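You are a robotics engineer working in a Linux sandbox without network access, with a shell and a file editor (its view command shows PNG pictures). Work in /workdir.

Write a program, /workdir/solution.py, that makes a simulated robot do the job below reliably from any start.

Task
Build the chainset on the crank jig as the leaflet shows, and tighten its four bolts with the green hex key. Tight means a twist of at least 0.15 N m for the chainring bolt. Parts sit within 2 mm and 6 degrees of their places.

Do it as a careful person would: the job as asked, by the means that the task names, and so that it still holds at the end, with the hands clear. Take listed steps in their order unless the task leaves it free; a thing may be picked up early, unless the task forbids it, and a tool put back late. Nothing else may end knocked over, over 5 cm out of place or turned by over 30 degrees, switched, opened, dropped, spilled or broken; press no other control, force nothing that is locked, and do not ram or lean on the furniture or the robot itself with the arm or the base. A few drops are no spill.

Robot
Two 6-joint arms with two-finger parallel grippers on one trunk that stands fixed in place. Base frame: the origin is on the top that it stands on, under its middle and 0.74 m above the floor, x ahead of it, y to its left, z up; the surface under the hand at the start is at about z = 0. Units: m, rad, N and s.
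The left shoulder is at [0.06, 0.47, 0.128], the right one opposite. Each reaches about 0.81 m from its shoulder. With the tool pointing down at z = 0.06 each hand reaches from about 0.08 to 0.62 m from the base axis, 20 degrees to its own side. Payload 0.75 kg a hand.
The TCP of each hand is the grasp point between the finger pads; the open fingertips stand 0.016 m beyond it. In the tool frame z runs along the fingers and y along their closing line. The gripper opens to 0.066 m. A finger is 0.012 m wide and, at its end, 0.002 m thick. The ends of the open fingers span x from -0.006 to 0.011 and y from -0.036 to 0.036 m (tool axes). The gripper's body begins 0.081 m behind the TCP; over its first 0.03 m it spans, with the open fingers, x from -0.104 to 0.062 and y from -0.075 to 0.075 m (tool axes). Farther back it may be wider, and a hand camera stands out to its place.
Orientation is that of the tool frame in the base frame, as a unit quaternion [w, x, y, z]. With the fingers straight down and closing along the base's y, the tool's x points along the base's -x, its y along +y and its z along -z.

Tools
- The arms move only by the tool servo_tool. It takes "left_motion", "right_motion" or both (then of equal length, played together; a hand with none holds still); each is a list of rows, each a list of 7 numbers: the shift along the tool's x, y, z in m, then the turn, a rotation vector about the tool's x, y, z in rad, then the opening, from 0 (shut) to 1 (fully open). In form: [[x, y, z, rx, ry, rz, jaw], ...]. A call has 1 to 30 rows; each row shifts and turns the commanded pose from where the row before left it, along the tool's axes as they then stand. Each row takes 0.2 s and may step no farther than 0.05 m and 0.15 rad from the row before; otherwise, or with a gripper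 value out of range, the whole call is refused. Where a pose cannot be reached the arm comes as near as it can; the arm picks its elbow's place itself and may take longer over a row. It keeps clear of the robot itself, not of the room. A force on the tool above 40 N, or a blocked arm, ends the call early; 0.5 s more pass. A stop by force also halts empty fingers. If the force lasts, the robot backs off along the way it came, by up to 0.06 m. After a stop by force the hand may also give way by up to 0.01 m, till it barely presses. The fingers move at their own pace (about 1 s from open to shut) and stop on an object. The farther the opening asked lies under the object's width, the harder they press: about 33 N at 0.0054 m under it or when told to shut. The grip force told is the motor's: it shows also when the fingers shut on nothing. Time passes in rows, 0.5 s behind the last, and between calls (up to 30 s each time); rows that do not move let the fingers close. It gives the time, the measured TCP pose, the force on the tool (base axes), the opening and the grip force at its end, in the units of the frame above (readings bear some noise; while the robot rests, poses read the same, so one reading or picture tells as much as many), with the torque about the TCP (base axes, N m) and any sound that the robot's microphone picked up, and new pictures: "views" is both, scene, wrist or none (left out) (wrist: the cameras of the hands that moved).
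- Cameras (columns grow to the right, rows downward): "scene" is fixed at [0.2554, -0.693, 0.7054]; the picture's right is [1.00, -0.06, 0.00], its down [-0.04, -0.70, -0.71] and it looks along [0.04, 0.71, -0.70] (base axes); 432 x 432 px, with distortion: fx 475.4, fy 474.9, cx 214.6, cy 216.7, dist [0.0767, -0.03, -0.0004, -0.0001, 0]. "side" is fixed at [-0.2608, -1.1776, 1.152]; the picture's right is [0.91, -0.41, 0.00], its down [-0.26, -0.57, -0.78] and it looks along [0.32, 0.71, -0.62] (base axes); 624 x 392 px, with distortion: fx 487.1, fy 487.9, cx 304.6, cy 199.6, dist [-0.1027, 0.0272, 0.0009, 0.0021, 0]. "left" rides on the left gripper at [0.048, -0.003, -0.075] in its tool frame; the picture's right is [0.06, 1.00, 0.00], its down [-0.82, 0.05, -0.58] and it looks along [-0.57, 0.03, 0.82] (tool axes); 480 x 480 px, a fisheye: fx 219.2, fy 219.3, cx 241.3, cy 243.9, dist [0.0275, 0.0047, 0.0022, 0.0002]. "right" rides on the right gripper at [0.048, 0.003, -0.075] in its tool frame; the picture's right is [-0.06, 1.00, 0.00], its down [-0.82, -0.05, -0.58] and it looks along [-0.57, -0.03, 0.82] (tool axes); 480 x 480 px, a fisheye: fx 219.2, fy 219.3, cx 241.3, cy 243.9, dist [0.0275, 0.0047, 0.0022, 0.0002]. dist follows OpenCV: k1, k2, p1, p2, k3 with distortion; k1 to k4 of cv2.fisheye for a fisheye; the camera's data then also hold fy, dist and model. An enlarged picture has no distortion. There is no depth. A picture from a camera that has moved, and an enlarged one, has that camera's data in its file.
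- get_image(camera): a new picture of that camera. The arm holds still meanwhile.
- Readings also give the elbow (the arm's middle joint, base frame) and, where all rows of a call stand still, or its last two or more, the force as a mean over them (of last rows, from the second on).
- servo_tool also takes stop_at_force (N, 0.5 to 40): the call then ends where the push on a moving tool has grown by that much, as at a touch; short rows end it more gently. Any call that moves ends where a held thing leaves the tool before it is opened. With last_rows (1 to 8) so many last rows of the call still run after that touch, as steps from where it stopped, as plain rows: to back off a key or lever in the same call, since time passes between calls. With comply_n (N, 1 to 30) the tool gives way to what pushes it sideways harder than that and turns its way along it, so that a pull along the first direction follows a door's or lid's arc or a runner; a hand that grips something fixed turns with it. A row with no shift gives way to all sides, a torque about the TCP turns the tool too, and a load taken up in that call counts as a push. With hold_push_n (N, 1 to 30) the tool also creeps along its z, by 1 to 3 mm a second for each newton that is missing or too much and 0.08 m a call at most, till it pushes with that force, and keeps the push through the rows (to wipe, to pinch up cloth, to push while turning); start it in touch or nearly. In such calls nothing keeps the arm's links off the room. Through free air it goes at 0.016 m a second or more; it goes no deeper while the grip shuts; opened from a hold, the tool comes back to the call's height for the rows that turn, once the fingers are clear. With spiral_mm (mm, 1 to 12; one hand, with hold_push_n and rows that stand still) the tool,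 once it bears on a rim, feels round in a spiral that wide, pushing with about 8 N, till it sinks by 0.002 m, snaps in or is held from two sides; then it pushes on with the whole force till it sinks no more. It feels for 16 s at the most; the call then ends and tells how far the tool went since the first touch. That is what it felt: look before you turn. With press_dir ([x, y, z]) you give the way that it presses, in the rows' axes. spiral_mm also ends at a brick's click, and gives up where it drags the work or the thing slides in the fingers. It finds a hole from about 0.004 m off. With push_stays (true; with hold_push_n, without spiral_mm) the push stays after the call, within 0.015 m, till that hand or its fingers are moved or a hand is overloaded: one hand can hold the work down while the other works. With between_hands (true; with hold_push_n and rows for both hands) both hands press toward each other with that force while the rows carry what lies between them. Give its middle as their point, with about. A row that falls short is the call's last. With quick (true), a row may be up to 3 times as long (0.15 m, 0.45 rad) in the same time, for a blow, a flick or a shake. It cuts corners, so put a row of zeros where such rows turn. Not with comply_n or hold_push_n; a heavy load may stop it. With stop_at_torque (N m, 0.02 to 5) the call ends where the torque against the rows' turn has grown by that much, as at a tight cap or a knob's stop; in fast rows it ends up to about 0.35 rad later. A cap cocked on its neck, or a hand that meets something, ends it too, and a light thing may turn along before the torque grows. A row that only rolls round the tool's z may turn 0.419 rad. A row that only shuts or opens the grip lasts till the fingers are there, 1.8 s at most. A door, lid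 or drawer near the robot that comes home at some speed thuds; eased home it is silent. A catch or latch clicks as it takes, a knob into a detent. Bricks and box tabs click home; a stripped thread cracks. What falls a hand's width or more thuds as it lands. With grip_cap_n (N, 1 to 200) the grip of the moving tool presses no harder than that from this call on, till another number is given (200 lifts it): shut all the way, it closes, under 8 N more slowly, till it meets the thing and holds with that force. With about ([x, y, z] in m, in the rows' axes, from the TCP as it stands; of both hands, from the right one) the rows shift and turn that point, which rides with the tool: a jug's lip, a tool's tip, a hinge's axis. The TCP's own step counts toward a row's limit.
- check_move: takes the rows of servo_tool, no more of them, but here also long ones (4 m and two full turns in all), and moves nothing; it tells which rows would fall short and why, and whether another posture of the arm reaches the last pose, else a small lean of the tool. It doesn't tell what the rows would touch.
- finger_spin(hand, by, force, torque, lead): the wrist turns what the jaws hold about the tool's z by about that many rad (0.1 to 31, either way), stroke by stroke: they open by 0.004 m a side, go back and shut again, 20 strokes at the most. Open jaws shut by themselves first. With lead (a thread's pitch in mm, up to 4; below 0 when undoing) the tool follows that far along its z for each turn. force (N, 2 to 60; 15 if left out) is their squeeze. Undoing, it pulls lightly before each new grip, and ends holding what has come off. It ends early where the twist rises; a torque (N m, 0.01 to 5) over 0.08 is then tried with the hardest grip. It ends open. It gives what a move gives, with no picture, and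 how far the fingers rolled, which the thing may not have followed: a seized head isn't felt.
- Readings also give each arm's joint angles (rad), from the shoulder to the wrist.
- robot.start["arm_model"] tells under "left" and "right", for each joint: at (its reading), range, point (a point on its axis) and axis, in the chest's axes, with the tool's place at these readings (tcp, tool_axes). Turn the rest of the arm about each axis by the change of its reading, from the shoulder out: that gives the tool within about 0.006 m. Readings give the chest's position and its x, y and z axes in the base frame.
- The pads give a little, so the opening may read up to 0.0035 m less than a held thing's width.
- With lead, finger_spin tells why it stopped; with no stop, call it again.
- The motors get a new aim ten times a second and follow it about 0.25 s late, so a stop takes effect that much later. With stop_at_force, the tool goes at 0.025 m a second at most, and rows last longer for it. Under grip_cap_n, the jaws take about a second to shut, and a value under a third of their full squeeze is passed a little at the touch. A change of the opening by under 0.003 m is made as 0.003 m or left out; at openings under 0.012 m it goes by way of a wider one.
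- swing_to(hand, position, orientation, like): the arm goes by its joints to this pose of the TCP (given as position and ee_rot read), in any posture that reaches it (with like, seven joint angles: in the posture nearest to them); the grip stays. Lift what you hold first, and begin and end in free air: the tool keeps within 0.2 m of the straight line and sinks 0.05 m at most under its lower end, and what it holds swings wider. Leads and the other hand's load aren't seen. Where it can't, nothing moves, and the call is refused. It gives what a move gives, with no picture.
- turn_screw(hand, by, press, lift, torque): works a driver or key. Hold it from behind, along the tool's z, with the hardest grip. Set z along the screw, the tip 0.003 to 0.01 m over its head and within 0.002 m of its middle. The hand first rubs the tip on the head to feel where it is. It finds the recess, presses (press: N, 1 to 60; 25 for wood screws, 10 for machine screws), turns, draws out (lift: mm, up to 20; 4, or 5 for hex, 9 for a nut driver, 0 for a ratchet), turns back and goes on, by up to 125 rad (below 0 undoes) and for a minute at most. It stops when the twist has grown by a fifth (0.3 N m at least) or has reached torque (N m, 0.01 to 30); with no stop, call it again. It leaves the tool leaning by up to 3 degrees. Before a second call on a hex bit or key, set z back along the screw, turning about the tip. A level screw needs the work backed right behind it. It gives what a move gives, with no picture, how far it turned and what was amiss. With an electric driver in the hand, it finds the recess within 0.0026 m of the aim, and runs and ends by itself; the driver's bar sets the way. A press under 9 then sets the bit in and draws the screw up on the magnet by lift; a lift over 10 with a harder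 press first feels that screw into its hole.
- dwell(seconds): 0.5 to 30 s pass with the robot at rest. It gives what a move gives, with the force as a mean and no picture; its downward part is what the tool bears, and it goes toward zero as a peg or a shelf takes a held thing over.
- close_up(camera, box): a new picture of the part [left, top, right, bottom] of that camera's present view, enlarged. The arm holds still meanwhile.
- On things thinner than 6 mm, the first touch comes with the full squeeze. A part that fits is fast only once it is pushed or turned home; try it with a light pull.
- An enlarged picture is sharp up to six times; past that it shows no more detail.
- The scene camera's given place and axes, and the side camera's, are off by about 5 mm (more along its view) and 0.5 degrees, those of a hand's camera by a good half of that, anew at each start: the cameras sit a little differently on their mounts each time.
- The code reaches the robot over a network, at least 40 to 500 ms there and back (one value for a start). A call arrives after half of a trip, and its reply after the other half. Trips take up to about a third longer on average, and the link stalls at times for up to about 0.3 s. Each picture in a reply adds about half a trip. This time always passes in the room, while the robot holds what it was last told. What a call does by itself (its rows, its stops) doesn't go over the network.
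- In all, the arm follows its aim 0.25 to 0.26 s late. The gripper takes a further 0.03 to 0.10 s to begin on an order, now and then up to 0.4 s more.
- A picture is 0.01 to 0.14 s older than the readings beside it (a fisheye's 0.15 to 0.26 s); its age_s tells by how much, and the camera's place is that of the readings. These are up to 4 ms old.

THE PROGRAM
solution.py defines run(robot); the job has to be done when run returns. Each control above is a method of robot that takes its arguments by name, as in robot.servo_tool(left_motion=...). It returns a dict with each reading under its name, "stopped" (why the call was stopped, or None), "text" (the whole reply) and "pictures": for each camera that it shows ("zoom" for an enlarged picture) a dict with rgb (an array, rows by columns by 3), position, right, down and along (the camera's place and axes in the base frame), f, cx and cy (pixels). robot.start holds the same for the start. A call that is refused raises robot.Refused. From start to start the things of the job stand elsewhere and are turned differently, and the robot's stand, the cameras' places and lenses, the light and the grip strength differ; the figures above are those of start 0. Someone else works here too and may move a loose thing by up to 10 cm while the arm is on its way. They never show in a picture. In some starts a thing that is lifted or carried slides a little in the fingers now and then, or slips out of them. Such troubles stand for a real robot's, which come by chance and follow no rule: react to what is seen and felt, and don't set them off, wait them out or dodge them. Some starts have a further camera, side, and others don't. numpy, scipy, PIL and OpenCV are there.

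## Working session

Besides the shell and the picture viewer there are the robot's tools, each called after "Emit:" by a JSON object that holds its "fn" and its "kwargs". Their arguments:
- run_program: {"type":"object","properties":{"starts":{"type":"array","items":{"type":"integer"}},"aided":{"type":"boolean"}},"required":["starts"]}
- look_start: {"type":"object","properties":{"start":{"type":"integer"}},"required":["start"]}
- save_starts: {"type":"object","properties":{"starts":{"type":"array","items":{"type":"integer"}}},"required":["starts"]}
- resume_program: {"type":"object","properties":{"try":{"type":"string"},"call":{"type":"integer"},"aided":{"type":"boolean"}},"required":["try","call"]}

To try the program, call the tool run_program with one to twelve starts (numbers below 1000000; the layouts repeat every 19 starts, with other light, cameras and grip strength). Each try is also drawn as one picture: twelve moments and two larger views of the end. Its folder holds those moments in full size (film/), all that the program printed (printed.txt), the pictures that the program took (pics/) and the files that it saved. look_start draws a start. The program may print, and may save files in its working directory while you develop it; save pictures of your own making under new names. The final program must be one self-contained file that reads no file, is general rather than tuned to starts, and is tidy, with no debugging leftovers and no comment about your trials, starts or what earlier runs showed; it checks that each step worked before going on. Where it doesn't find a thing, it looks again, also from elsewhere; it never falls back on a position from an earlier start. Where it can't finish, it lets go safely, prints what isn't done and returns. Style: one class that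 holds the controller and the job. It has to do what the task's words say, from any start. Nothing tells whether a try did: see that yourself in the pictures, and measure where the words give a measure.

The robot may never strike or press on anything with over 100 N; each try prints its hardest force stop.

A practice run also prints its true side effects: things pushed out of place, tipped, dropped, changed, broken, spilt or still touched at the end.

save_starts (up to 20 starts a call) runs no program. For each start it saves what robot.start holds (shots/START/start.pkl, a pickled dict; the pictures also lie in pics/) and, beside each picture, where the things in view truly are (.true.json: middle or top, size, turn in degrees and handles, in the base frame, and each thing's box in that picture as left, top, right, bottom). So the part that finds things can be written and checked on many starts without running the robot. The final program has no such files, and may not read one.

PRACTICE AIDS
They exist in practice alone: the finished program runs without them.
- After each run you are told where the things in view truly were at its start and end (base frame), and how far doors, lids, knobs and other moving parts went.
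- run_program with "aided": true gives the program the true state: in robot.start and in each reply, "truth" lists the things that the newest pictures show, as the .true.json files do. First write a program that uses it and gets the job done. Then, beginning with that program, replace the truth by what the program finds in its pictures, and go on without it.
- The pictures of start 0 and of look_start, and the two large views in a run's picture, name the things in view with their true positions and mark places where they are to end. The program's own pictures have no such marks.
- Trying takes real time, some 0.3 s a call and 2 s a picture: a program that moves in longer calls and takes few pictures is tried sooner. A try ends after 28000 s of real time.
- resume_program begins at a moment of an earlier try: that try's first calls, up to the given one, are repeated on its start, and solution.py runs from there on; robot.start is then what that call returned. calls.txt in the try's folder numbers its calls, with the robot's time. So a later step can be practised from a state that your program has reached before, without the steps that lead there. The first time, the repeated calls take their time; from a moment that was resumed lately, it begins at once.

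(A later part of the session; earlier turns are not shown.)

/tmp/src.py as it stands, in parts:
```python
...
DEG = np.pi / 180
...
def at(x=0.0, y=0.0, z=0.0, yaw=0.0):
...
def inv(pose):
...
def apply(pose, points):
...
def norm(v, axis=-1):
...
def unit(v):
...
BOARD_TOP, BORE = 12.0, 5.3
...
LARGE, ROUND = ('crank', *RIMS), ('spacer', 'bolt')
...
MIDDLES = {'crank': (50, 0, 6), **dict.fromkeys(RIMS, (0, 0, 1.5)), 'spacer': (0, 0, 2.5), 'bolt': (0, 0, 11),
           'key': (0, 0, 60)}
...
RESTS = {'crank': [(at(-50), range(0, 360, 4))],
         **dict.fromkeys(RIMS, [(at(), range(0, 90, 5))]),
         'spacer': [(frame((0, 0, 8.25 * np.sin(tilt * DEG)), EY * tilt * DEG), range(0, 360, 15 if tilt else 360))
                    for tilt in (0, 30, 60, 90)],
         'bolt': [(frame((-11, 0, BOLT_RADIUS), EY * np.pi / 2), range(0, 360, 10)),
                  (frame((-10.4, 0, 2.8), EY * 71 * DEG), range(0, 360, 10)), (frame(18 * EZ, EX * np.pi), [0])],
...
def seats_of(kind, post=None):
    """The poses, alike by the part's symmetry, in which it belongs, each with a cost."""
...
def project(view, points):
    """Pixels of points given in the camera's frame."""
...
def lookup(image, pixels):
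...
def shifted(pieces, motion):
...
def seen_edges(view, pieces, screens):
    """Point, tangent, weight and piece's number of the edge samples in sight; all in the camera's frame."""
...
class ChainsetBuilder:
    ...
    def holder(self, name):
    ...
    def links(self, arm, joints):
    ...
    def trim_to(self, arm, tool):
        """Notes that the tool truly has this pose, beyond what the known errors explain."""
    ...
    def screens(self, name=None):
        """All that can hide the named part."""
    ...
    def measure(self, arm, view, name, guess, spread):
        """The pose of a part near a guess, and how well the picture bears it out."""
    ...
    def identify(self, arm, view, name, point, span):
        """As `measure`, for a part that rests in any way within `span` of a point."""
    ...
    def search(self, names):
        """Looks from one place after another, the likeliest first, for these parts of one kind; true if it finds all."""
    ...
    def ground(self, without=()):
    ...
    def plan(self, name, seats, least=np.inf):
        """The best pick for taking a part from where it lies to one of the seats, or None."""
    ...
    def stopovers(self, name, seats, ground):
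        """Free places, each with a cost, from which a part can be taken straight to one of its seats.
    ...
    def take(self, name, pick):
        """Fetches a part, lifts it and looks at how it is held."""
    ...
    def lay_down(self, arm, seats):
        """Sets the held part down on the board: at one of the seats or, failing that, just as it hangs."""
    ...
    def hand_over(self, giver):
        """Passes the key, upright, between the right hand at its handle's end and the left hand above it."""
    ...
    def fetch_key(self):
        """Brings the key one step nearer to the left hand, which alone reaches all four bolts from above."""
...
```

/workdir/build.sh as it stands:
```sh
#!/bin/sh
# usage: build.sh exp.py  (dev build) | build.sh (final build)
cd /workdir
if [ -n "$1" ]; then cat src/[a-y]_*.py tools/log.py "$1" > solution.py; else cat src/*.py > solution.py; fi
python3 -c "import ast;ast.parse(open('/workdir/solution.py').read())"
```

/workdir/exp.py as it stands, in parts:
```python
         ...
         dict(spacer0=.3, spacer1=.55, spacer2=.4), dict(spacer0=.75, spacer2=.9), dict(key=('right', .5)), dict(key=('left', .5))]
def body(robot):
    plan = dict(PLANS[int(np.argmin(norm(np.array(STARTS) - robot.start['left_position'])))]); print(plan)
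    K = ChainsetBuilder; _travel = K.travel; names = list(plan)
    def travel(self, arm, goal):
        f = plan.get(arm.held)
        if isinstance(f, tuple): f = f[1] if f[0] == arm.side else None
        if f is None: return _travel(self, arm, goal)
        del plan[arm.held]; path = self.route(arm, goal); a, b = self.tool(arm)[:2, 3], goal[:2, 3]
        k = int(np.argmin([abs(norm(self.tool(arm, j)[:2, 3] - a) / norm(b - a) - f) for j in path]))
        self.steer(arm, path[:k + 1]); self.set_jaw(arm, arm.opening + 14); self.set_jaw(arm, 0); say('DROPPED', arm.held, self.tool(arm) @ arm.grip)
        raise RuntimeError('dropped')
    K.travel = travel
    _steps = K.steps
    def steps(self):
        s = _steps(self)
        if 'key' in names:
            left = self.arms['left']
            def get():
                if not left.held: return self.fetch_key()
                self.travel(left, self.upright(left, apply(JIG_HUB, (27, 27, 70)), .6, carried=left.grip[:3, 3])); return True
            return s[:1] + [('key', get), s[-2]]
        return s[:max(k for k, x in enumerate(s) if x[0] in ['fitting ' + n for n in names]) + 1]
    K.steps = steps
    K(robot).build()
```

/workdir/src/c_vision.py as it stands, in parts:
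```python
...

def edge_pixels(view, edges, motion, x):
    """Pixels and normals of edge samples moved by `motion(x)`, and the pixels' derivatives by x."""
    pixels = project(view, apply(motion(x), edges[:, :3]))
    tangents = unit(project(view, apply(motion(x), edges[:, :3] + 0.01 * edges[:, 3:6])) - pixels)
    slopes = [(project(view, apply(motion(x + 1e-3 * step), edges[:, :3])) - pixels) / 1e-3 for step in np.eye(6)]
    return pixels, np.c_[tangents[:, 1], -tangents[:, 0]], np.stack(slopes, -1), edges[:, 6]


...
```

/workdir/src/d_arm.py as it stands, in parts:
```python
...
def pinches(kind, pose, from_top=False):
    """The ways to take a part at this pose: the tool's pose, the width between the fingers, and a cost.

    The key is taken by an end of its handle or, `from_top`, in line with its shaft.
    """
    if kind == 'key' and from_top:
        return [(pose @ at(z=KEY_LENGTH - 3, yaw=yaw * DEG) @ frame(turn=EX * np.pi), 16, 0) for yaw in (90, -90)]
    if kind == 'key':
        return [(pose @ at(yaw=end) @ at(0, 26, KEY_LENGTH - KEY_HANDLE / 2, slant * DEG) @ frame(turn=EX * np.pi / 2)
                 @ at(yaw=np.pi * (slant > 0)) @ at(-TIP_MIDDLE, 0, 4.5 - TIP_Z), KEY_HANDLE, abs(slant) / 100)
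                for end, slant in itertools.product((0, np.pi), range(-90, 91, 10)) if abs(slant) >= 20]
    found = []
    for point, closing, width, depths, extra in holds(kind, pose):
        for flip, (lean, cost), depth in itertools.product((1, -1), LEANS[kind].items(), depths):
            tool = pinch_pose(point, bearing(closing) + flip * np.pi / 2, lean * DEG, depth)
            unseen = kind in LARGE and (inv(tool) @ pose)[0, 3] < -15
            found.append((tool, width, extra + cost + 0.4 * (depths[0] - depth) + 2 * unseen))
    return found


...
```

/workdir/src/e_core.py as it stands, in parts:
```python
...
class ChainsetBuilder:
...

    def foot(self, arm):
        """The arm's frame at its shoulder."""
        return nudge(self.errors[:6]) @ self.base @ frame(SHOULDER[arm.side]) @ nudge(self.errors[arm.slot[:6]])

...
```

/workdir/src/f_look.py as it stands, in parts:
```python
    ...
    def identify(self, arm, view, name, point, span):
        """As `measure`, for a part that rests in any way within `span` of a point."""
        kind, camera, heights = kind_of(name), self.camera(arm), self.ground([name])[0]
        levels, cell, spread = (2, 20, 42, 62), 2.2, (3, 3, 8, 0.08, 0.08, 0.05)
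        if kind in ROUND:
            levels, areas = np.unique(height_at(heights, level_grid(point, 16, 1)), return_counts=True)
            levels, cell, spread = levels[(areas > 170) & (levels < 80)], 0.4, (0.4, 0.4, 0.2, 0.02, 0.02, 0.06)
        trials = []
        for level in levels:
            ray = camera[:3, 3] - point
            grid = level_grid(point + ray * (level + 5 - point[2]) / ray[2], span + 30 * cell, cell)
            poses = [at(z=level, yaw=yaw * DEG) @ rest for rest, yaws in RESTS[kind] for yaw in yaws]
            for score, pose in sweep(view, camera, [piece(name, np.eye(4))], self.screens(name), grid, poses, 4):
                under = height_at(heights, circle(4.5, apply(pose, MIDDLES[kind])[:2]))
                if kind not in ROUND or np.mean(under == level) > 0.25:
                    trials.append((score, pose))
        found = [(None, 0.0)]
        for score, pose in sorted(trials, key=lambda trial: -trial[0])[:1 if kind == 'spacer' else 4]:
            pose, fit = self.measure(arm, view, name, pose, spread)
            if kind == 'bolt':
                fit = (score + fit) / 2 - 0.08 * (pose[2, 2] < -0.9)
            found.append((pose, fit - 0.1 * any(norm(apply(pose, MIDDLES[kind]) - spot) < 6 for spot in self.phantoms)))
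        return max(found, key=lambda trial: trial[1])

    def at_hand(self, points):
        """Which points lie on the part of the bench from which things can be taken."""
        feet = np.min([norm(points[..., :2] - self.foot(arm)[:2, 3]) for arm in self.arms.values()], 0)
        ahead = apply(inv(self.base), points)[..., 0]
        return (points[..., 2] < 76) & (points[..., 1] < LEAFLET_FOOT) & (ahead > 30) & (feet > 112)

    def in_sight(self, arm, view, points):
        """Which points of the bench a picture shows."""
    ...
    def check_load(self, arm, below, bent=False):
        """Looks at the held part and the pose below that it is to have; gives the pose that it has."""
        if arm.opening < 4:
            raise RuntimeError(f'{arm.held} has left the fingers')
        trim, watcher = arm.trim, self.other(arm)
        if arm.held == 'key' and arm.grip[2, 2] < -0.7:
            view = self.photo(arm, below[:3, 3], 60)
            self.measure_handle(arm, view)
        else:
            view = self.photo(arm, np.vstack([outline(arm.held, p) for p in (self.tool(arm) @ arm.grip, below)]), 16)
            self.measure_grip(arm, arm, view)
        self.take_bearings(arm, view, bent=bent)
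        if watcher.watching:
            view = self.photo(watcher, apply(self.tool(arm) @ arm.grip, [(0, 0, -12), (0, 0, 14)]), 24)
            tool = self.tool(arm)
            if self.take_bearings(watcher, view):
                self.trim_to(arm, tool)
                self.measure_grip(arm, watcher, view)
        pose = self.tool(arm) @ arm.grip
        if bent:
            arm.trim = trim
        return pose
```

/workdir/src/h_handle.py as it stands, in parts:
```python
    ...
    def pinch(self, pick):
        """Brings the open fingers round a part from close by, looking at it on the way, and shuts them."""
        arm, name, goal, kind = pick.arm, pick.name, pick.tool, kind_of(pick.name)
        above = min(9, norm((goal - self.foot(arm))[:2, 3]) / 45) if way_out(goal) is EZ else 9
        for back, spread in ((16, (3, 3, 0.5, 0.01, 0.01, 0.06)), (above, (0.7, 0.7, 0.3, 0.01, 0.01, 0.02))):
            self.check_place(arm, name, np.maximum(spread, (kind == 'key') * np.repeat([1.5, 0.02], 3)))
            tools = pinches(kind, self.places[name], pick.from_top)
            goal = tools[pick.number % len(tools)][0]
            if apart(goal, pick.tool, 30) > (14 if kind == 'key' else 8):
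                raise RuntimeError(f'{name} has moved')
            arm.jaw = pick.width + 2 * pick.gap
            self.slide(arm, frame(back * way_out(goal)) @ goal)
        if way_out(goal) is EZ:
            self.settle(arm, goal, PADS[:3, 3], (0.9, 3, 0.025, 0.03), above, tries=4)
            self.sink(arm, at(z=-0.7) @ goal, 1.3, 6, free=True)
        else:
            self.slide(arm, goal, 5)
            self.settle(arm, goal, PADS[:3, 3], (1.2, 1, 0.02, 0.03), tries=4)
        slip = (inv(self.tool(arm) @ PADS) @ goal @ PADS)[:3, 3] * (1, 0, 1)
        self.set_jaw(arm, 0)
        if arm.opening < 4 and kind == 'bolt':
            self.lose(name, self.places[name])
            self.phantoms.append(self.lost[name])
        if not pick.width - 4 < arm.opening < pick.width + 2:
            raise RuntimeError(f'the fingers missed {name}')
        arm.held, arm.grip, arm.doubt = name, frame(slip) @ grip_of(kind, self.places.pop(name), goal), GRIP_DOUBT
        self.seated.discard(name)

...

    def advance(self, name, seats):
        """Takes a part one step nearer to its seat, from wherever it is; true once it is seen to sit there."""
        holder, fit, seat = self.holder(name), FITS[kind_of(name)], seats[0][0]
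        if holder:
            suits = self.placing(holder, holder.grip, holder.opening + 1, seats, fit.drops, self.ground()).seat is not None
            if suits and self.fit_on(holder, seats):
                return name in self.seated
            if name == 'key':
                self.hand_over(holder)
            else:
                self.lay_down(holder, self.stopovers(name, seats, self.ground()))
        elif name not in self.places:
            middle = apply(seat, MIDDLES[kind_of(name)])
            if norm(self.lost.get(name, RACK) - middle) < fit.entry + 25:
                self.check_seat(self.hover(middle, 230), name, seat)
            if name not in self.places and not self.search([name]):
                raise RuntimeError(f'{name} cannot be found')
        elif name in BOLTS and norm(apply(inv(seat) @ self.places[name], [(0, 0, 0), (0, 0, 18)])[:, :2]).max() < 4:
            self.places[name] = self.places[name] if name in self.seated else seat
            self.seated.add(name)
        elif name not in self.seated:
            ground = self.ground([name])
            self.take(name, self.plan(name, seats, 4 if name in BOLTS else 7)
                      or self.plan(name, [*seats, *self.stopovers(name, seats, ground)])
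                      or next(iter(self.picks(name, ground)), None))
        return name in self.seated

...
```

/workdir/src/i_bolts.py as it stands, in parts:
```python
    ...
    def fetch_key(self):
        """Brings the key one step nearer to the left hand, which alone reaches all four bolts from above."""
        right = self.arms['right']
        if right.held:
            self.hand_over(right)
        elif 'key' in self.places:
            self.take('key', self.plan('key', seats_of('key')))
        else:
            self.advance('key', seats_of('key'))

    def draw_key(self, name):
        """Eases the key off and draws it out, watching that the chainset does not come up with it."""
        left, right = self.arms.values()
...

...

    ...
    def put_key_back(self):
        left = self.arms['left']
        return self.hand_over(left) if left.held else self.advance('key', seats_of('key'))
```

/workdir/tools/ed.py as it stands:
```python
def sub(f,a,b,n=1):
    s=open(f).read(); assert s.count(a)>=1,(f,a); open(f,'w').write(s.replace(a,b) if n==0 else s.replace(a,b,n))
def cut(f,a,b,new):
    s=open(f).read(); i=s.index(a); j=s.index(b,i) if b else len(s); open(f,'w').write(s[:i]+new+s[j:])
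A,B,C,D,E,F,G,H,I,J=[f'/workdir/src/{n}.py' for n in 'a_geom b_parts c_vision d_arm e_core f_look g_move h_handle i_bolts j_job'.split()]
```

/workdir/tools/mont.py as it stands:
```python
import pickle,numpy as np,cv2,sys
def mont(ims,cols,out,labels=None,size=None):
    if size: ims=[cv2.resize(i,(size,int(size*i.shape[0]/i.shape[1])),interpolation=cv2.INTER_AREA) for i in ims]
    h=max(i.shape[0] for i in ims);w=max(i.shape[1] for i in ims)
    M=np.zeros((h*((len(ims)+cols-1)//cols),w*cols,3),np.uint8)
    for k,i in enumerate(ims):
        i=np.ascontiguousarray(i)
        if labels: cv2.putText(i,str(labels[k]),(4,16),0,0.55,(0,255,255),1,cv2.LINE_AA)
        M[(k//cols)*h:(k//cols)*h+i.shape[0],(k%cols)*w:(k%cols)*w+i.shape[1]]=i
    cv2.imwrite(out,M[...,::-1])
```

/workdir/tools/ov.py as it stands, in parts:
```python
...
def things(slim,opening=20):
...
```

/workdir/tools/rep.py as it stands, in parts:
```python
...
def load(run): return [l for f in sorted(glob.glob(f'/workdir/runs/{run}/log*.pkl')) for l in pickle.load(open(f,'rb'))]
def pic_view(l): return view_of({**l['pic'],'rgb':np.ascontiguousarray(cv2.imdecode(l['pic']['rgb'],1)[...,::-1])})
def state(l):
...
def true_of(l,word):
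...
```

```bash
cd /workdir; export OMP_NUM_THREADS=1; cat > /tmp/e5.py <<'EOF'
exec(open('/workdir/tools/ed.py').read())
sub(C,"def edge_pixels(view",'''def unexplained(view, pieces):
    """The picture without the edges of these known things."""
    kept = np.ones(view.rgb.shape, np.float32)
    for edge in seen_edges(view, pieces, []):
        ends = np.rint(project(view, edge[:3] + np.outer((-1.5, 1.5), edge[3:6]))).astype(int).tolist()
        cv2.line(kept, *map(tuple, ends), (0, 0, 0), 5)
    return Record(**{**vars(view), 'slopes': [slope * kept for slope in view.slopes]})


def is_green(view, points):
    colours = np.log(lookup(view.rgb, project(view, points[None]))[0] + 12.0)
    return np.percentile(colours @ (-0.5, 1, -0.5), 60) > 0.25


def edge_pixels(view''')
cut(F,"        found = [(None, 0.0)]\n","    def at_hand",'''        found = [(None, 0.0)]
        view = unexplained(view, shifted(self.screens(name), inv(camera))) if kind == 'spacer' else view
        for score, pose in sorted(trials, key=lambda trial: -trial[0])[:4]:
            pose, fit = self.measure(arm, view, name, pose, spread)
            if kind == 'bolt':
                fit = (score + fit) / 2 - 0.08 * (pose[2, 2] < -0.9)
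            elif kind == 'spacer':
                fit -= 0.15 * (pose[2, 2] < 0.7)
            elif kind == 'key':
                fit *= is_green(view, apply(inv(camera) @ pose, np.linspace((0, -25, 93), (0, 25, 93), 11)))
            empty = sum(norm(apply(pose, MIDDLES[kind]) - spot) < 6 for spot in self.phantoms)
            found.append((pose, fit - (0.1 * bool(empty) if kind == 'bolt' else 0.25 * empty)))
        return max(found, key=lambda trial: trial[1])

''')
sub(H,"if arm.opening < 4 and kind == 'bolt':","if arm.opening < 4 and kind in ROUND:")
sub(E,"    def foot(self, arm):",'''    def drives_key(self, arm):
        """Whether the hand holds the key in line with its shaft."""
        return arm.held == 'key' and arm.grip[2, 2] < -0.7

    def foot(self, arm):''')
sub(F,"if arm.held == 'key' and arm.grip[2, 2] < -0.7:","if self.drives_key(arm):")
sub(H,"""        if kind == 'key':
            return []
""","""        if kind == 'key':
            return [(at(110, 25, BOARD_TOP + 2, yaw * DEG) @ RESTS[kind][0][0] @ at(yaw=flip), 0)
                    for yaw in range(0, 360, 20) for flip in (0, np.pi)]
""")
sub(H,"""            if name == 'key':
                self.hand_over(holder)
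            else:
                self.lay_down(holder, self.stopovers(name, seats, self.ground()))
""","""            self.regrip(holder, seats)
""")
sub(H,"    def advance(self, name, seats):",'''    def regrip(self, arm, seats):
        """Parts with what the hand holds, so that it can be taken anew."""
        if self.drives_key(arm) or (arm.held, arm.side) == ('key', 'right'):
            self.hand_over(arm)
        else:
            self.lay_down(arm, self.stopovers(arm.held, seats, self.ground()))

    def advance(self, name, seats):''')
cut(I,"        right = self.arms['right']\n        if right.held:","    def draw_key",'''        seats = seats_of('key')
        if self.holder('key'):
            self.regrip(self.holder('key'), seats)
        elif 'key' in self.places:
            picks = self.picks('key', self.ground(['key']))
            best = min(picks, key=lambda pick: pick.cost + 4 * (pick.arm.side == 'left'), default=None)
            self.take('key', self.plan('key', seats) or best)
        else:
            self.advance('key', seats)

''')
sub(I,"""        if not left.held:
            return self.fetch_key()""","""        if not self.drives_key(left):
            return self.fetch_key()""")
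sub(I,"return self.hand_over(left) if left.held else","return self.hand_over(left) if self.drives_key(left) else")
EOF
python3 /tmp/e5.py; cat > /tmp/s2.py <<'EOF'
exec(open('/workdir/tools/rep.py').read())
import re
for run in ('033_start8','033_start9','026_start3'):
    L=load(run); pics={}
    for l in L:
        if l['kind']=='close_up':
            try: pics[l['n']]=(l,true_of(l,'spacer'))
            except AttributeError: pass
    out=[]
    for line in open(f'/workdir/runs/{run}/trace.txt'):
        m=re.search(r'identify \w+ pic(\d+) (spacer\d) \[(.*)\] (\S+) -> \((?:<.*>|None) (\S+)\)',line)
        if m and len(out)<45:
            l,T=pics[int(m[1])]; c,arm=state(l); c.phantoms=[]
            for a in c.arms.values():
                if a.trim.ndim==2: t=c.links(a,a.joints)[-1]@a.trim; c.trim_to(a,t)
            p=np.array(m[3].split(),float); pose,s=c.identify(arm,pic_view(l),m[2],p,float(m[4]))
            near=min([norm(p-q) for q,_,_ in T]+[99]); e=99 if pose is None else min([norm(apply(pose,(0,0,2.5))-q) for q,_,_ in T]+[99])
            out.append('%s%s %s>%.2f'%(m[1],'T' if e<3 else 'N' if near<14 else '',m[5],s))
    print(run,' | '.join(out))
EOF
python3 /tmp/s2.py
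```

```text
033_start8 144T 0.91>0.87 | 145 0.41>0.22 | 146 0.29>0.17 | 147 0.31>0.14 | 148 0.31>0.17 | 149 0.76>0.16 | 151T 0.91>0.90 | 193 0.40>0.26 | 194 0.20>0.06 | 195 0.74>0.40 | 196 0.30>0.15 | 197 0.32>0.21 | 199 0.85>0.38 | 224 0.30>0.15 | 225 0.19>0.23 | 226 0.25>0.24 | 227 0.84>0.69 | 228T 0.64>0.54 | 229 0.71>0.46 | 231 0.84>0.70 | 239 0.32>0.18 | 240 0.17>0.21 | 241 0.85>0.69 | 242 0.15>0.18 | 243 0.33>0.18 | 244T 0.62>0.53 | 246 0.85>0.63 | 254 0.31>0.16 | 255 0.83>0.67 | 256 0.14>0.20 | 257 0.84>0.66 | 258 0.16>0.22 | 259 0.18>0.05 | 261 0.84>0.64 | 300 0.30>0.16 | 301 0.16>0.23 | 302 0.15>0.21 | 303 0.85>0.66 | 304 0.33>0.17 | 305 0.66>0.33 | 307 0.85>0.70
033_start9 145 0.32>0.17 | 146T 0.89>0.84 | 147 0.73>0.58 | 148 0.29>0.20 | 149 0.16>0.58 | 151T 0.87>0.80 | 221 0.36>0.21 | 222T 0.77>0.68 | 223 0.37>0.39 | 224 0.73>0.53 | 225 0.29>0.21 | 226 0.36>0.24 | 228T 0.85>0.74
026_start3 
```

```bash
cd /workdir; export OMP_NUM_THREADS=1; cat > /tmp/e6.py <<'EOF'
exec(open('/workdir/tools/ed.py').read())
sub(F,"""                fit -= 0.15 * (pose[2, 2] < 0.7)
""","""                fit *= np.clip(2 * abs(pose[:3, 2] @ unit((camera - pose)[:3, 3])) - 0.5, 0, 1)
""")
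EOF
python3 /tmp/e6.py; sed -i "s/,'026_start3')/)/" /tmp/s2.py; python3 /tmp/s2.py | sed 's/ [0-9.]*>/ /g'; cp src/f_look.py /tmp/f_keep.py; sed -i "/view = unexplained/d" src/f_look.py; python3 /tmp/s2.py | sed 's/ [0-9.]*>/ /g'
```

```text
033_start8 144T 0.87 | 145 0.00 | 146 0.00 | 147 0.01 | 148 0.00 | 149 0.00 | 151T 0.90 | 193 0.00 | 194 0.00 | 195 0.00 | 196 0.00 | 197 0.23 | 199 0.00 | 224 0.00 | 225 0.16 | 226 0.22 | 227 0.00 | 228T 0.54 | 229 0.00 | 231 0.00 | 239 0.00 | 240 0.17 | 241 0.00 | 242 0.17 | 243 0.00 | 244T 0.53 | 246 0.00 | 254 0.00 | 255 0.00 | 256 0.19 | 257 0.00 | 258 0.16 | 259 0.00 | 261 0.00 | 300 0.00 | 301 0.19 | 302 0.20 | 303 0.00 | 304 0.00 | 305 0.00 | 307 0.00
033_start9 145 0.00 | 146T 0.84 | 147 0.00 | 148 0.00 | 149 0.00 | 151T 0.80 | 221 0.00 | 222T 0.68 | 223 0.00 | 224 0.00 | 225 0.00 | 226 0.00 | 228T 0.74
033_start8 144T 0.87 | 145 0.00 | 146 0.00 | 147 0.01 | 148 0.00 | 149 0.00 | 151T 0.90 | 193 0.00 | 194 0.00 | 195 0.00 | 196 0.00 | 197 0.31 | 199 0.00 | 224 0.00 | 225 0.18 | 226 0.29 | 227 0.00 | 228T 0.64 | 229 0.00 | 231 0.00 | 239 0.00 | 240 0.20 | 241 0.00 | 242 0.31 | 243 0.00 | 244T 0.62 | 246 0.00 | 254 0.00 | 255 0.00 | 256 0.33 | 257 0.00 | 258 0.19 | 259 0.00 | 261 0.00 | 300 0.00 | 301 0.21 | 302 0.20 | 303 0.00 | 304 0.00 | 305 0.00 | 307 0.00
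033_start9 145 0.00 | 146T 0.89 | 147 0.00 | 148 0.00 | 149 0.00 | 151T 0.85 | 221 0.00 | 222T 0.77 | 223 0.00 | 224 0.00 | 225 0.00 | 226 0.00 | 228T 0.84
```

```bash
cd /workdir; export OMP_NUM_THREADS=1; python3 - <<'EOF'
exec(open('/workdir/tools/ed.py').read())
cut(C,"def unexplained(","def is_green","")
sub('/workdir/tools/exp_drop.py',"def body(robot):","""PLANS = [dict(key=('right', .25)), dict(key=('right', .8)), dict(key=('left', .1)), dict(key=('left', .4)), dict(key=('left', .9)), dict(spacer0=.1, spacer1=.5, spacer2=.2, spacer3=.7),
   dict(spacer0=.65, spacer1=.8, spacer2=.6, spacer3=.3), {}, dict(spacer0=.3, spacer1=.55, spacer2=.4), {}, dict(key=('right', .5)), dict(key=('left', .5))]
def body(robot):""")
import glob,pickle,re,collections
snd=collections.Counter()
for f in sorted(glob.glob('/workdir/runs/032_*/log*.pkl')):
    for l in pickle.load(open(f,'rb')):
        if 'r' in l:
            for k,v in l['r'].items():
                if 'sound' in k or 'hear' in k: snd[(k,re.sub(r'[\d.]+','',str(v))[:60],l['by'][:50])]+=1
print(snd)
EOF
grep -h "twist" runs/032_*/trace.txt | awk '{print $6}' | sort -rn | head -12 | tr '\n' ' '; cp tools/exp_drop.py exp.py; ./build.sh exp.py; python3 tools/dry.py 9 | tail -5 | cut -c1-150; grep "check_seat.*\(big\|guard\|small\)" /tmp/dry9.txt | cut -c1-100
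```

```text
Counter()
0.76 0.76 0.74 0.65 0.65 0.64 0.64 0.64 0.63 0.62 0.60 0.60     [290 751s] WARN left {'fing': -1.64} steer<steer<settle<pinch<pinch<take<advance
    [331 874s] WARN right {'fing': -26.82} steer<steer<slide<pinch<pinch<take<fetch_key
    [332 875s] WARN right {'fing': -28.68} steer<steer<slide<pinch<pinch<take<fetch_key
    [473 1205s] WARN right {'fing': -31.19} steer<steer<slide<let_go<fit_on<advance<put_key_back
    warns 4
[58 147s]  check_seat left guard <-35.0 -75.0 54.0 y0 t0.0> -> True (cpu 0.0)
[73 181s]  check_seat right big <-35.0 -75.0 61.0 y0 t0.0> -> True (cpu 0.0)
[149 371s]  check_seat left small <-35.0 -75.0 69.0 y0 t0.0> -> True (cpu 0.0)
```

Emit:
{"fn": "run_program", "kwargs": {"starts": [0,1,2,4,5,6,8,11], "aided": true}}

```text
start 0: the program ran to its end; ended at 364 s after 134 calls; force stops 0; side effects: none; picture: runs/034_start0/film.png
truly, at the start (base frame, m): crank arm middle [0.458, 0.05, 0.037], turned -84.0 degrees; chain guard middle [0.402, 0.306, 0.028], turned -84.0 degrees; big chainring middle [0.457, -0.181, 0.026], turned -84.0 degrees; small chainring middle [0.241, 0.249, 0.026], turned -84.0 degrees; chainring spacer middle [0.318, -0.165, 0.023], turned -84.0 degrees; chainring spacer middle [0.322, -0.201, 0.023], turned -84.0 degrees; chainring spacer middle [0.325, -0.236, 0.023], turned -84.0 degrees; chainring spacer middle [0.329, -0.272, 0.023], turned -84.0 degrees; chainring bolt middle [0.212, -0.196, 0.006], turned -174.0 degrees; chainring bolt middle [0.4, -0.004, 0.018], turned 112.0 degrees; chainring bolt middle [0.285, -0.167, 0.018], turned 81.0 degrees; chainring bolt middle [0.413, -0.339, 0.006], turned -126.0 degrees; chainset board middle [0.359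, 0.036, 0.024], turned -84.0 degrees; crank jig middle [0.289, -0.012, 0.032], turned -84.0 degrees; hex key middle [0.385, -0.309, 0.064], turned 6.0 degrees; chainset leaflet middle [0.642, 0.051, 0.133], turned -83.0 degrees
truly, at the end (base frame, m): crank arm middle [0.458, 0.05, 0.037], turned -84.0 degrees; chain guard middle [0.402, 0.306, 0.028], turned -84.0 degrees; big chainring middle [0.457, -0.181, 0.026], turned -84.0 degrees; small chainring middle [0.241, 0.249, 0.026], turned -84.0 degrees; chainring spacer middle [0.318, -0.165, 0.023], turned -84.0 degrees; chainring spacer middle [0.322, -0.201, 0.023], turned -84.0 degrees; chainring spacer middle [0.325, -0.236, 0.023], turned -84.0 degrees; chainring spacer middle [0.329, -0.272, 0.023], turned -84.0 degrees; chainring bolt middle [0.212, -0.196, 0.006], turned -174.0 degrees; chainring bolt middle [0.4, -0.004, 0.018], turned 112.0 degrees; chainring bolt middle [0.285, -0.167, 0.018], turned 81.0 degrees; chainring bolt middle [0.413, -0.339, 0.006], turned -126.0 degrees; hex key middle [0.608, -0.316, 0.008], turned 3.0 degrees; scrap tray middle [0.522, -0.661, 0.013], turned -84.0 degrees; chainset board middle [0.359, 0.036, 0.024], turned -84.0 degrees; chainset leaflet middle [0.642, 0.051, 0.133], turned -83.0 degrees
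{'key': ('right', 0.25)}
Gave up, as no hand can take key where it lies. Not done: key, putting the key back
real 426 cpu 124 mishaps 5

start 1: the program ran to its end; ended at 1327 s after 351 calls; force stops 0; side effects: none; picture: runs/034_start1/film.png
truly, at the start (base frame, m): crank arm middle [0.453, 0.006, 0.037], turned -87.0 degrees; chain guard middle [0.411, 0.265, 0.028], turned -87.0 degrees; big chainring middle [0.439, -0.224, 0.026], turned -87.0 degrees; small chainring middle [0.247, 0.217, 0.026], turned -87.0 degrees; chainring spacer middle [0.3, -0.201, 0.023], turned -87.0 degrees; chainring spacer middle [0.302, -0.237, 0.023], turned -87.0 degrees; chainring spacer middle [0.304, -0.273, 0.023], turned -87.0 degrees; chainring spacer middle [0.305, -0.309, 0.023], turned -87.0 degrees; chainring bolt middle [0.23, 0.125, 0.018], turned -72.0 degrees; chainring bolt middle [0.375, -0.018, 0.018], turned -64.0 degrees; chainring bolt middle [0.214, -0.334, 0.018], turned -1.0 degrees; chainring bolt middle [0.202, -0.133, 0.018], turned -47.0 degrees; hex key middle [0.359, -0.348, 0.064], turned 3.0 degrees; crank jig middle [0.28, -0.046, 0.032], turned -87.0 degrees; chainset board middle [0.353, -0.003, 0.024], turned -87.0 degrees; chainset leaflet middle [0.631, 0.006, 0.133], turned -88.0 degrees
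truly, at the end (base frame, m): crank arm middle [0.453, 0.006, 0.037], turned -88.0 degrees; chain guard middle [0.411, 0.265, 0.028], turned -87.0 degrees; big chainring middle [0.439, -0.224, 0.026], turned -87.0 degrees; small chainring middle [0.247, 0.217, 0.026], turned -87.0 degrees; chainring spacer middle [0.3, -0.201, 0.023], turned -87.0 degrees; chainring spacer middle [0.302, -0.237, 0.023], turned -87.0 degrees; chainring spacer middle [0.304, -0.273, 0.023], turned -87.0 degrees; chainring spacer middle [0.305, -0.309, 0.023], turned -87.0 degrees; chainring bolt middle [0.23, 0.125, 0.018], turned -72.0 degrees; chainring bolt middle [0.376, -0.026, 0.018], turned -75.0 degrees; chainring bolt middle [0.214, -0.334, 0.018], turned -1.0 degrees; chainring bolt middle [0.202, -0.133, 0.018], turned -47.0 degrees; scrap tray middle [0.476, -0.708, 0.013], turned -87.0 degrees; crank jig middle [0.28, -0.046, 0.032], turned -87.0 degrees; hex key middle [0.36, -0.008, 0.064], turned -159.0 degrees
{'key': ('right', 0.8)}
Gave up, as key cannot be found. Not done: key, putting the key back
real 1268 cpu 408 mishaps 2

start 2: the program ran to its end; ended at 435 s after 171 calls; force stops 0; side effects: none; picture: runs/034_start2/film.png
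truly, at the start (base frame, m): crank arm middle [0.414, -0.035, 0.037], turned -96.0 degrees; chain guard middle [0.409, 0.228, 0.028], turned -96.0 degrees; big chainring middle [0.367, -0.261, 0.026], turned -96.0 degrees; small chainring middle [0.24, 0.204, 0.026], turned -96.0 degrees; chainring spacer middle [0.234, -0.217, 0.023], turned -96.0 degrees; chainring spacer middle [0.23, -0.253, 0.023], turned -96.0 degrees; chainring spacer middle [0.227, -0.289, 0.023], turned -96.0 degrees; chainring spacer middle [0.223, -0.325, 0.023], turned -96.0 degrees; chainring bolt middle [0.107, -0.266, 0.006], turned 172.0 degrees; chainring bolt middle [0.338, -0.146, 0.018], turned 64.0 degrees; chainring bolt middle [0.164, -0.349, 0.018], turned 155.0 degrees; chainring bolt middle [0.122, -0.158, 0.006], turned -151.0 degrees; chainset board middle [0.314, -0.029, 0.024], turned -96.0 degrees; crank jig middle [0.236, -0.062, 0.032], turned -96.0 degrees; hex key middle [0.271, -0.372, 0.064], turned -6.0 degrees; chainset leaflet middle [0.593, -0.056, 0.133], turned -96.0 degrees
truly, at the end (base frame, m): crank arm middle [0.414, -0.035, 0.037], turned -96.0 degrees; chain guard middle [0.41, 0.227, 0.028], turned -94.0 degrees; big chainring middle [0.367, -0.26, 0.026], turned -96.0 degrees; small chainring middle [0.24, 0.204, 0.026], turned -96.0 degrees; chainring spacer middle [0.234, -0.217, 0.023], turned -96.0 degrees; chainring spacer middle [0.23, -0.253, 0.023], turned -96.0 degrees; chainring spacer middle [0.227, -0.289, 0.023], turned -96.0 degrees; chainring spacer middle [0.223, -0.325, 0.023], turned -96.0 degrees; chainring bolt middle [0.107, -0.266, 0.006], turned 172.0 degrees; chainring bolt middle [0.34, -0.149, 0.018], turned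 61.0 degrees; chainring bolt middle [0.164, -0.349, 0.018], turned 155.0 degrees; chainring bolt middle [0.122, -0.158, 0.006], turned -151.0 degrees; hex key middle [0.271, -0.372, 0.064], turned 175.0 degrees; scrap tray middle [0.335, -0.745, 0.013], turned -96.0 degrees; crank jig middle [0.236, -0.062, 0.032], turned -96.0 degrees; chainset board middle [0.314, -0.029, 0.024], turned -96.0 degrees
{'key': ('left', 0.1)}
The chainset is built and its four bolts are tight.
real 482 cpu 73 mishaps 0

start 4: the program ran to its end; ended at 406 s after 149 calls; force stops 0; side effects: none; picture: runs/034_start4/film.png
truly, at the start (base frame, m): crank arm middle [0.454, -0.022, 0.037], turned -95.0 degrees; chain guard middle [0.445, 0.241, 0.028], turned -95.0 degrees; big chainring middle [0.411, -0.248, 0.026], turned -95.0 degrees; small chainring middle [0.276, 0.214, 0.026], turned -95.0 degrees; chainring spacer middle [0.276, -0.207, 0.023], turned -95.0 degrees; chainring spacer middle [0.274, -0.243, 0.023], turned -95.0 degrees; chainring spacer middle [0.271, -0.279, 0.023], turned -95.0 degrees; chainring spacer middle [0.268, -0.315, 0.023], turned -95.0 degrees; chainring bolt middle [0.183, -0.237, 0.018], turned 174.0 degrees; chainring bolt middle [0.276, -0.401, 0.007], turned -52.0 degrees; chainring bolt middle [0.234, -0.325, 0.018], turned 87.0 degrees; chainring bolt middle [0.323, -0.402, 0.007], turned 63.0 degrees; hex key middle [0.316, -0.361, 0.064], turned -5.0 degrees; crank jig middle [0.276, -0.052, 0.032], turned -95.0 degrees; chainset board middle [0.354, -0.018, 0.024], turned -95.0 degrees; chainset leaflet middle [0.636, -0.034, 0.133], turned -93.0 degrees
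truly, at the end (base frame, m): crank arm middle [0.454, -0.022, 0.037], turned -95.0 degrees; chain guard middle [0.445, 0.241, 0.028], turned -95.0 degrees; big chainring middle [0.411, -0.248, 0.026], turned -95.0 degrees; small chainring middle [0.276, 0.214, 0.026], turned -95.0 degrees; chainring spacer middle [0.276, -0.207, 0.023], turned -95.0 degrees; chainring spacer middle [0.274, -0.243, 0.023], turned -95.0 degrees; chainring spacer middle [0.271, -0.279, 0.023], turned -95.0 degrees; chainring spacer middle [0.268, -0.315, 0.023], turned -95.0 degrees; chainring bolt middle [0.183, -0.237, 0.018], turned 174.0 degrees; chainring bolt middle [0.276, -0.401, 0.007], turned -52.0 degrees; chainring bolt middle [0.234, -0.325, 0.018], turned 87.0 degrees; chainring bolt middle [0.323, -0.402, 0.007], turned 63.0 degrees; hex key middle [0.318, -0.36, 0.064], turned -5.0 degrees; scrap tray middle [0.387, -0.733, 0.013], turned -95.0 degrees; crank jig middle [0.276, -0.052, 0.032], turned -95.0 degrees; chainset board middle [0.354, -0.018, 0.024], turned -95.0 degrees
{'key': ('left', 0.9)}
The chainset is built and its four bolts are tight.
real 464 cpu 81 mishaps 0

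start 5: the program ran to its end; ended at 1210 s after 710 calls; force stops 0; side effects: none; picture: runs/034_start5/film.png
truly, at the start (base frame, m): crank arm middle [0.418, 0.04, 0.037], turned -95.0 degrees; chain guard middle [0.41, 0.303, 0.028], turned -95.0 degrees; big chainring middle [0.374, -0.186, 0.026], turned -95.0 degrees; small chainring middle [0.241, 0.277, 0.026], turned -95.0 degrees; chainring spacer middle [0.24, -0.145, 0.023], turned -95.0 degrees; chainring spacer middle [0.237, -0.181, 0.023], turned -95.0 degrees; chainring spacer middle [0.234, -0.217, 0.023], turned -95.0 degrees; chainring spacer middle [0.231, -0.252, 0.023], turned -95.0 degrees; chainring bolt middle [0.252, 0.153, 0.018], turned 175.0 degrees; chainring bolt middle [0.279, -0.199, 0.018], turned 22.0 degrees; chainring bolt middle [0.152, -0.266, 0.018], turned 56.0 degrees; chainring bolt middle [0.261, -0.255, 0.018], turned -36.0 degrees; hex key middle [0.279, -0.299, 0.064], turned -5.0 degrees; chainset board middle [0.318, 0.044, 0.024], turned -95.0 degrees; crank jig middle [0.24, 0.011, 0.032], turned -95.0 degrees; chainset leaflet middle [0.599, 0.016, 0.133], turned -95.0 degrees
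truly, at the end (base frame, m): crank arm middle [0.24, 0.015, 0.055], turned -95.0 degrees; chain guard middle [0.246, 0.085, 0.058], turned -95.0 degrees; big chainring middle [0.246, 0.085, 0.063], turned -95.0 degrees; small chainring middle [0.241, 0.277, 0.026], turned -95.0 degrees; chainring spacer middle [0.275, 0.11, 0.067], turned -85.0 degrees; chainring spacer middle [0.222, 0.114, 0.067], turned -43.0 degrees; chainring spacer middle [0.27, 0.056, 0.067], turned 105.0 degrees; chainring spacer middle [0.238, -0.027, 0.059], turned -89.0 degrees; chainring bolt middle [0.329, 0.188, 0.018], turned 24.0 degrees; chainring bolt middle [0.279, -0.199, 0.018], turned 22.0 degrees; chainring bolt middle [0.152, -0.266, 0.018], turned 56.0 degrees; chainring bolt middle [0.261, -0.255, 0.018], turned -36.0 degrees; hex key middle [0.279, -0.299, 0.064], turned -5.0 degrees; scrap tray middle [0.348, -0.671, 0.013], turned -95.0 degrees; chainset board middle [0.318, 0.044, 0.024], turned -95.0 degrees; rusty bearing middle [0.324, -0.774, 0.024], turned 85.0 degrees
{'spacer0': 0.1, 'spacer1': 0.5, 'spacer2': 0.2, 'spacer3': 0.7}
Gave up, as spacer3 cannot be found. Not done: fitting spacer3
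real 1482 cpu 349 mishaps 5

start 6: the program ran to its end; ended at 1269 s after 709 calls; force stops 0; side effects: none; picture: runs/034_start6/film.png
truly, at the start (base frame, m): crank arm middle [0.462, 0.057, 0.037], turned -84.0 degrees; chain guard middle [0.406, 0.314, 0.028], turned -84.0 degrees; big chainring middle [0.461, -0.173, 0.026], turned -84.0 degrees; small chainring middle [0.245, 0.257, 0.026], turned -84.0 degrees; chainring spacer middle [0.322, -0.157, 0.023], turned -84.0 degrees; chainring spacer middle [0.326, -0.193, 0.023], turned -84.0 degrees; chainring spacer middle [0.329, -0.229, 0.023], turned -84.0 degrees; chainring spacer middle [0.333, -0.265, 0.023], turned -84.0 degrees; chainring bolt middle [0.461, -0.069, 0.018], turned -173.0 degrees; chainring bolt middle [0.216, -0.051, 0.018], turned -135.0 degrees; chainring bolt middle [0.38, -0.342, 0.007], turned 169.0 degrees; chainring bolt middle [0.313, -0.296, 0.018], turned 80.0 degrees; hex key middle [0.389, -0.301, 0.064], turned 6.0 degrees; crank jig middle [0.293, -0.004, 0.032], turned -84.0 degrees; chainset board middle [0.363, 0.043, 0.024], turned -84.0 degrees; chainset leaflet middle [0.642, 0.072, 0.133], turned -84.0 degrees
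truly, at the end (base frame, m): crank arm middle [0.292, -0.001, 0.055], turned -84.0 degrees; chain guard middle [0.285, 0.07, 0.058], turned -84.0 degrees; big chainring middle [0.285, 0.071, 0.063], turned -84.0 degrees; small chainring middle [0.245, 0.257, 0.026], turned -84.0 degrees; chainring spacer middle [0.308, 0.1, 0.067], turned -15.0 degrees; chainring spacer middle [0.255, 0.094, 0.067], turned 123.0 degrees; chainring spacer middle [0.314, 0.046, 0.067], turned -165.0 degrees; chainring spacer middle [0.26, 0.04, 0.067], turned -48.0 degrees; chainring bolt middle [0.461, -0.069, 0.018], turned -173.0 degrees; chainring bolt middle [0.215, -0.051, 0.018], turned -135.0 degrees; chainring bolt middle [0.38, -0.342, 0.007], turned 169.0 degrees; chainring bolt middle [0.313, -0.296, 0.018], turned 80.0 degrees; hex key middle [0.389, -0.301, 0.064], turned 6.0 degrees; scrap tray middle [0.526, -0.654, 0.013], turned -84.0 degrees; chainset board middle [0.363, 0.043, 0.024], turned -84.0 degrees; chainset leaflet middle [0.642, 0.072, 0.133], turned -84.0 degrees
{'spacer0': 0.65, 'spacer1': 0.8, 'spacer2': 0.6, 'spacer3': 0.3}
The chainset is built and its four bolts are tight.
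real 1520 cpu 334 mishaps 5

start 8: the program ran to its end; ended at 1264 s after 616 calls; force stops 0; side effects: none; picture: runs/034_start8/film.png
truly, at the start (base frame, m): crank arm middle [0.431, 0.018, 0.037], turned -91.0 degrees; chain guard middle [0.405, 0.279, 0.028], turned -91.0 degrees; big chainring middle [0.402, -0.211, 0.026], turned -91.0 degrees; small chainring middle [0.239, 0.242, 0.026], turned -91.0 degrees; chainring spacer middle [0.266, -0.178, 0.023], turned -91.0 degrees; chainring spacer middle [0.265, -0.214, 0.023], turned -91.0 degrees; chainring spacer middle [0.264, -0.25, 0.023], turned -91.0 degrees; chainring spacer middle [0.264, -0.286, 0.023], turned -91.0 degrees; chainring bolt middle [0.289, -0.365, 0.007], turned -14.0 degrees; chainring bolt middle [0.211, -0.331, 0.018], turned 136.0 degrees; chainring bolt middle [0.179, -0.074, 0.018], turned 166.0 degrees; chainring bolt middle [0.156, -0.194, 0.007], turned -124.0 degrees; hex key middle [0.315, -0.329, 0.064], turned -1.0 degrees; chainset board middle [0.331, 0.016, 0.024], turned -91.0 degrees; crank jig middle [0.255, -0.023, 0.032], turned -91.0 degrees; chainset leaflet middle [0.608, 0.023, 0.133], turned -90.0 degrees
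truly, at the end (base frame, m): crank arm middle [0.255, -0.019, 0.055], turned -91.0 degrees; chain guard middle [0.256, 0.052, 0.058], turned -91.0 degrees; big chainring middle [0.257, 0.052, 0.063], turned -91.0 degrees; small chainring middle [0.239, 0.242, 0.026], turned -91.0 degrees; chainring spacer middle [0.284, 0.079, 0.067], turned 163.0 degrees; chainring spacer middle [0.272, -0.05, 0.035], turned -100.0 degrees; chainring spacer middle [0.264, -0.25, 0.023], turned -91.0 degrees; chainring spacer middle [0.264, -0.286, 0.023], turned -91.0 degrees; chainring bolt middle [0.289, -0.365, 0.007], turned -14.0 degrees; chainring bolt middle [0.211, -0.331, 0.018], turned 136.0 degrees; chainring bolt middle [0.179, -0.074, 0.018], turned 166.0 degrees; chainring bolt middle [0.156, -0.194, 0.007], turned -124.0 degrees; hex key middle [0.315, -0.329, 0.064], turned -1.0 degrees; scrap tray middle [0.409, -0.696, 0.013], turned -91.0 degrees; chainset board middle [0.331, 0.016, 0.024], turned -91.0 degrees; crank jig middle [0.255, -0.023, 0.032], turned -91.0 degrees
{'spacer0': 0.3, 'spacer1': 0.55, 'spacer2': 0.4}
Gave up, as spacer1 cannot be found. Not done: fitting spacer1, fitting spacer2
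real 1484 cpu 339 mishaps 2

start 11: the program ran to its end; ended at 557 s after 309 calls; force stops 0; side effects: none; picture: runs/034_start11/film.png
truly, at the start (base frame, m): crank arm middle [0.442, 0.006, 0.037], turned -94.0 degrees; chain guard middle [0.429, 0.269, 0.028], turned -94.0 degrees; big chainring middle [0.403, -0.221, 0.026], turned -94.0 degrees; small chainring middle [0.26, 0.239, 0.026], turned -94.0 degrees; chainring spacer middle [0.268, -0.182, 0.023], turned -94.0 degrees; chainring spacer middle [0.266, -0.218, 0.023], turned -94.0 degrees; chainring spacer middle [0.263, -0.254, 0.023], turned -94.0 degrees; chainring spacer middle [0.261, -0.29, 0.023], turned -94.0 degrees; chainring bolt middle [0.194, -0.077, 0.018], turned 168.0 degrees; chainring bolt middle [0.387, 0.055, 0.018], turned 78.0 degrees; chainring bolt middle [0.174, -0.201, 0.018], turned 123.0 degrees; chainring bolt middle [0.403, -0.324, 0.018], turned 131.0 degrees; hex key middle [0.31, -0.335, 0.064], turned -4.0 degrees; crank jig middle [0.265, -0.027, 0.032], turned -94.0 degrees; chainset board middle [0.342, 0.009, 0.024], turned -94.0 degrees; chainset leaflet middle [0.619, 0.006, 0.133], turned -92.0 degrees
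truly, at the end (base frame, m): crank arm middle [0.442, 0.006, 0.037], turned -94.0 degrees; chain guard middle [0.429, 0.269, 0.028], turned -94.0 degrees; big chainring middle [0.403, -0.221, 0.026], turned -94.0 degrees; small chainring middle [0.26, 0.239, 0.026], turned -94.0 degrees; chainring spacer middle [0.268, -0.182, 0.023], turned -94.0 degrees; chainring spacer middle [0.266, -0.218, 0.023], turned -94.0 degrees; chainring spacer middle [0.263, -0.254, 0.023], turned -94.0 degrees; chainring spacer middle [0.261, -0.29, 0.023], turned -94.0 degrees; chainring bolt middle [0.194, -0.077, 0.018], turned 168.0 degrees; chainring bolt middle [0.387, 0.055, 0.018], turned 78.0 degrees; chainring bolt middle [0.174, -0.201, 0.018], turned 123.0 degrees; chainring bolt middle [0.403, -0.324, 0.018], turned 131.0 degrees; hex key middle [0.313, -0.335, 0.064], turned 177.0 degrees; scrap tray middle [0.387, -0.706, 0.013], turned -94.0 degrees; crank jig middle [0.265, -0.027, 0.032], turned -94.0 degrees; chainset board middle [0.342, 0.009, 0.024], turned -94.0 degrees
{'key': ('left', 0.5)}
The chainset is built and its four bolts are tight.
real 679 cpu 88 mishaps 0
```

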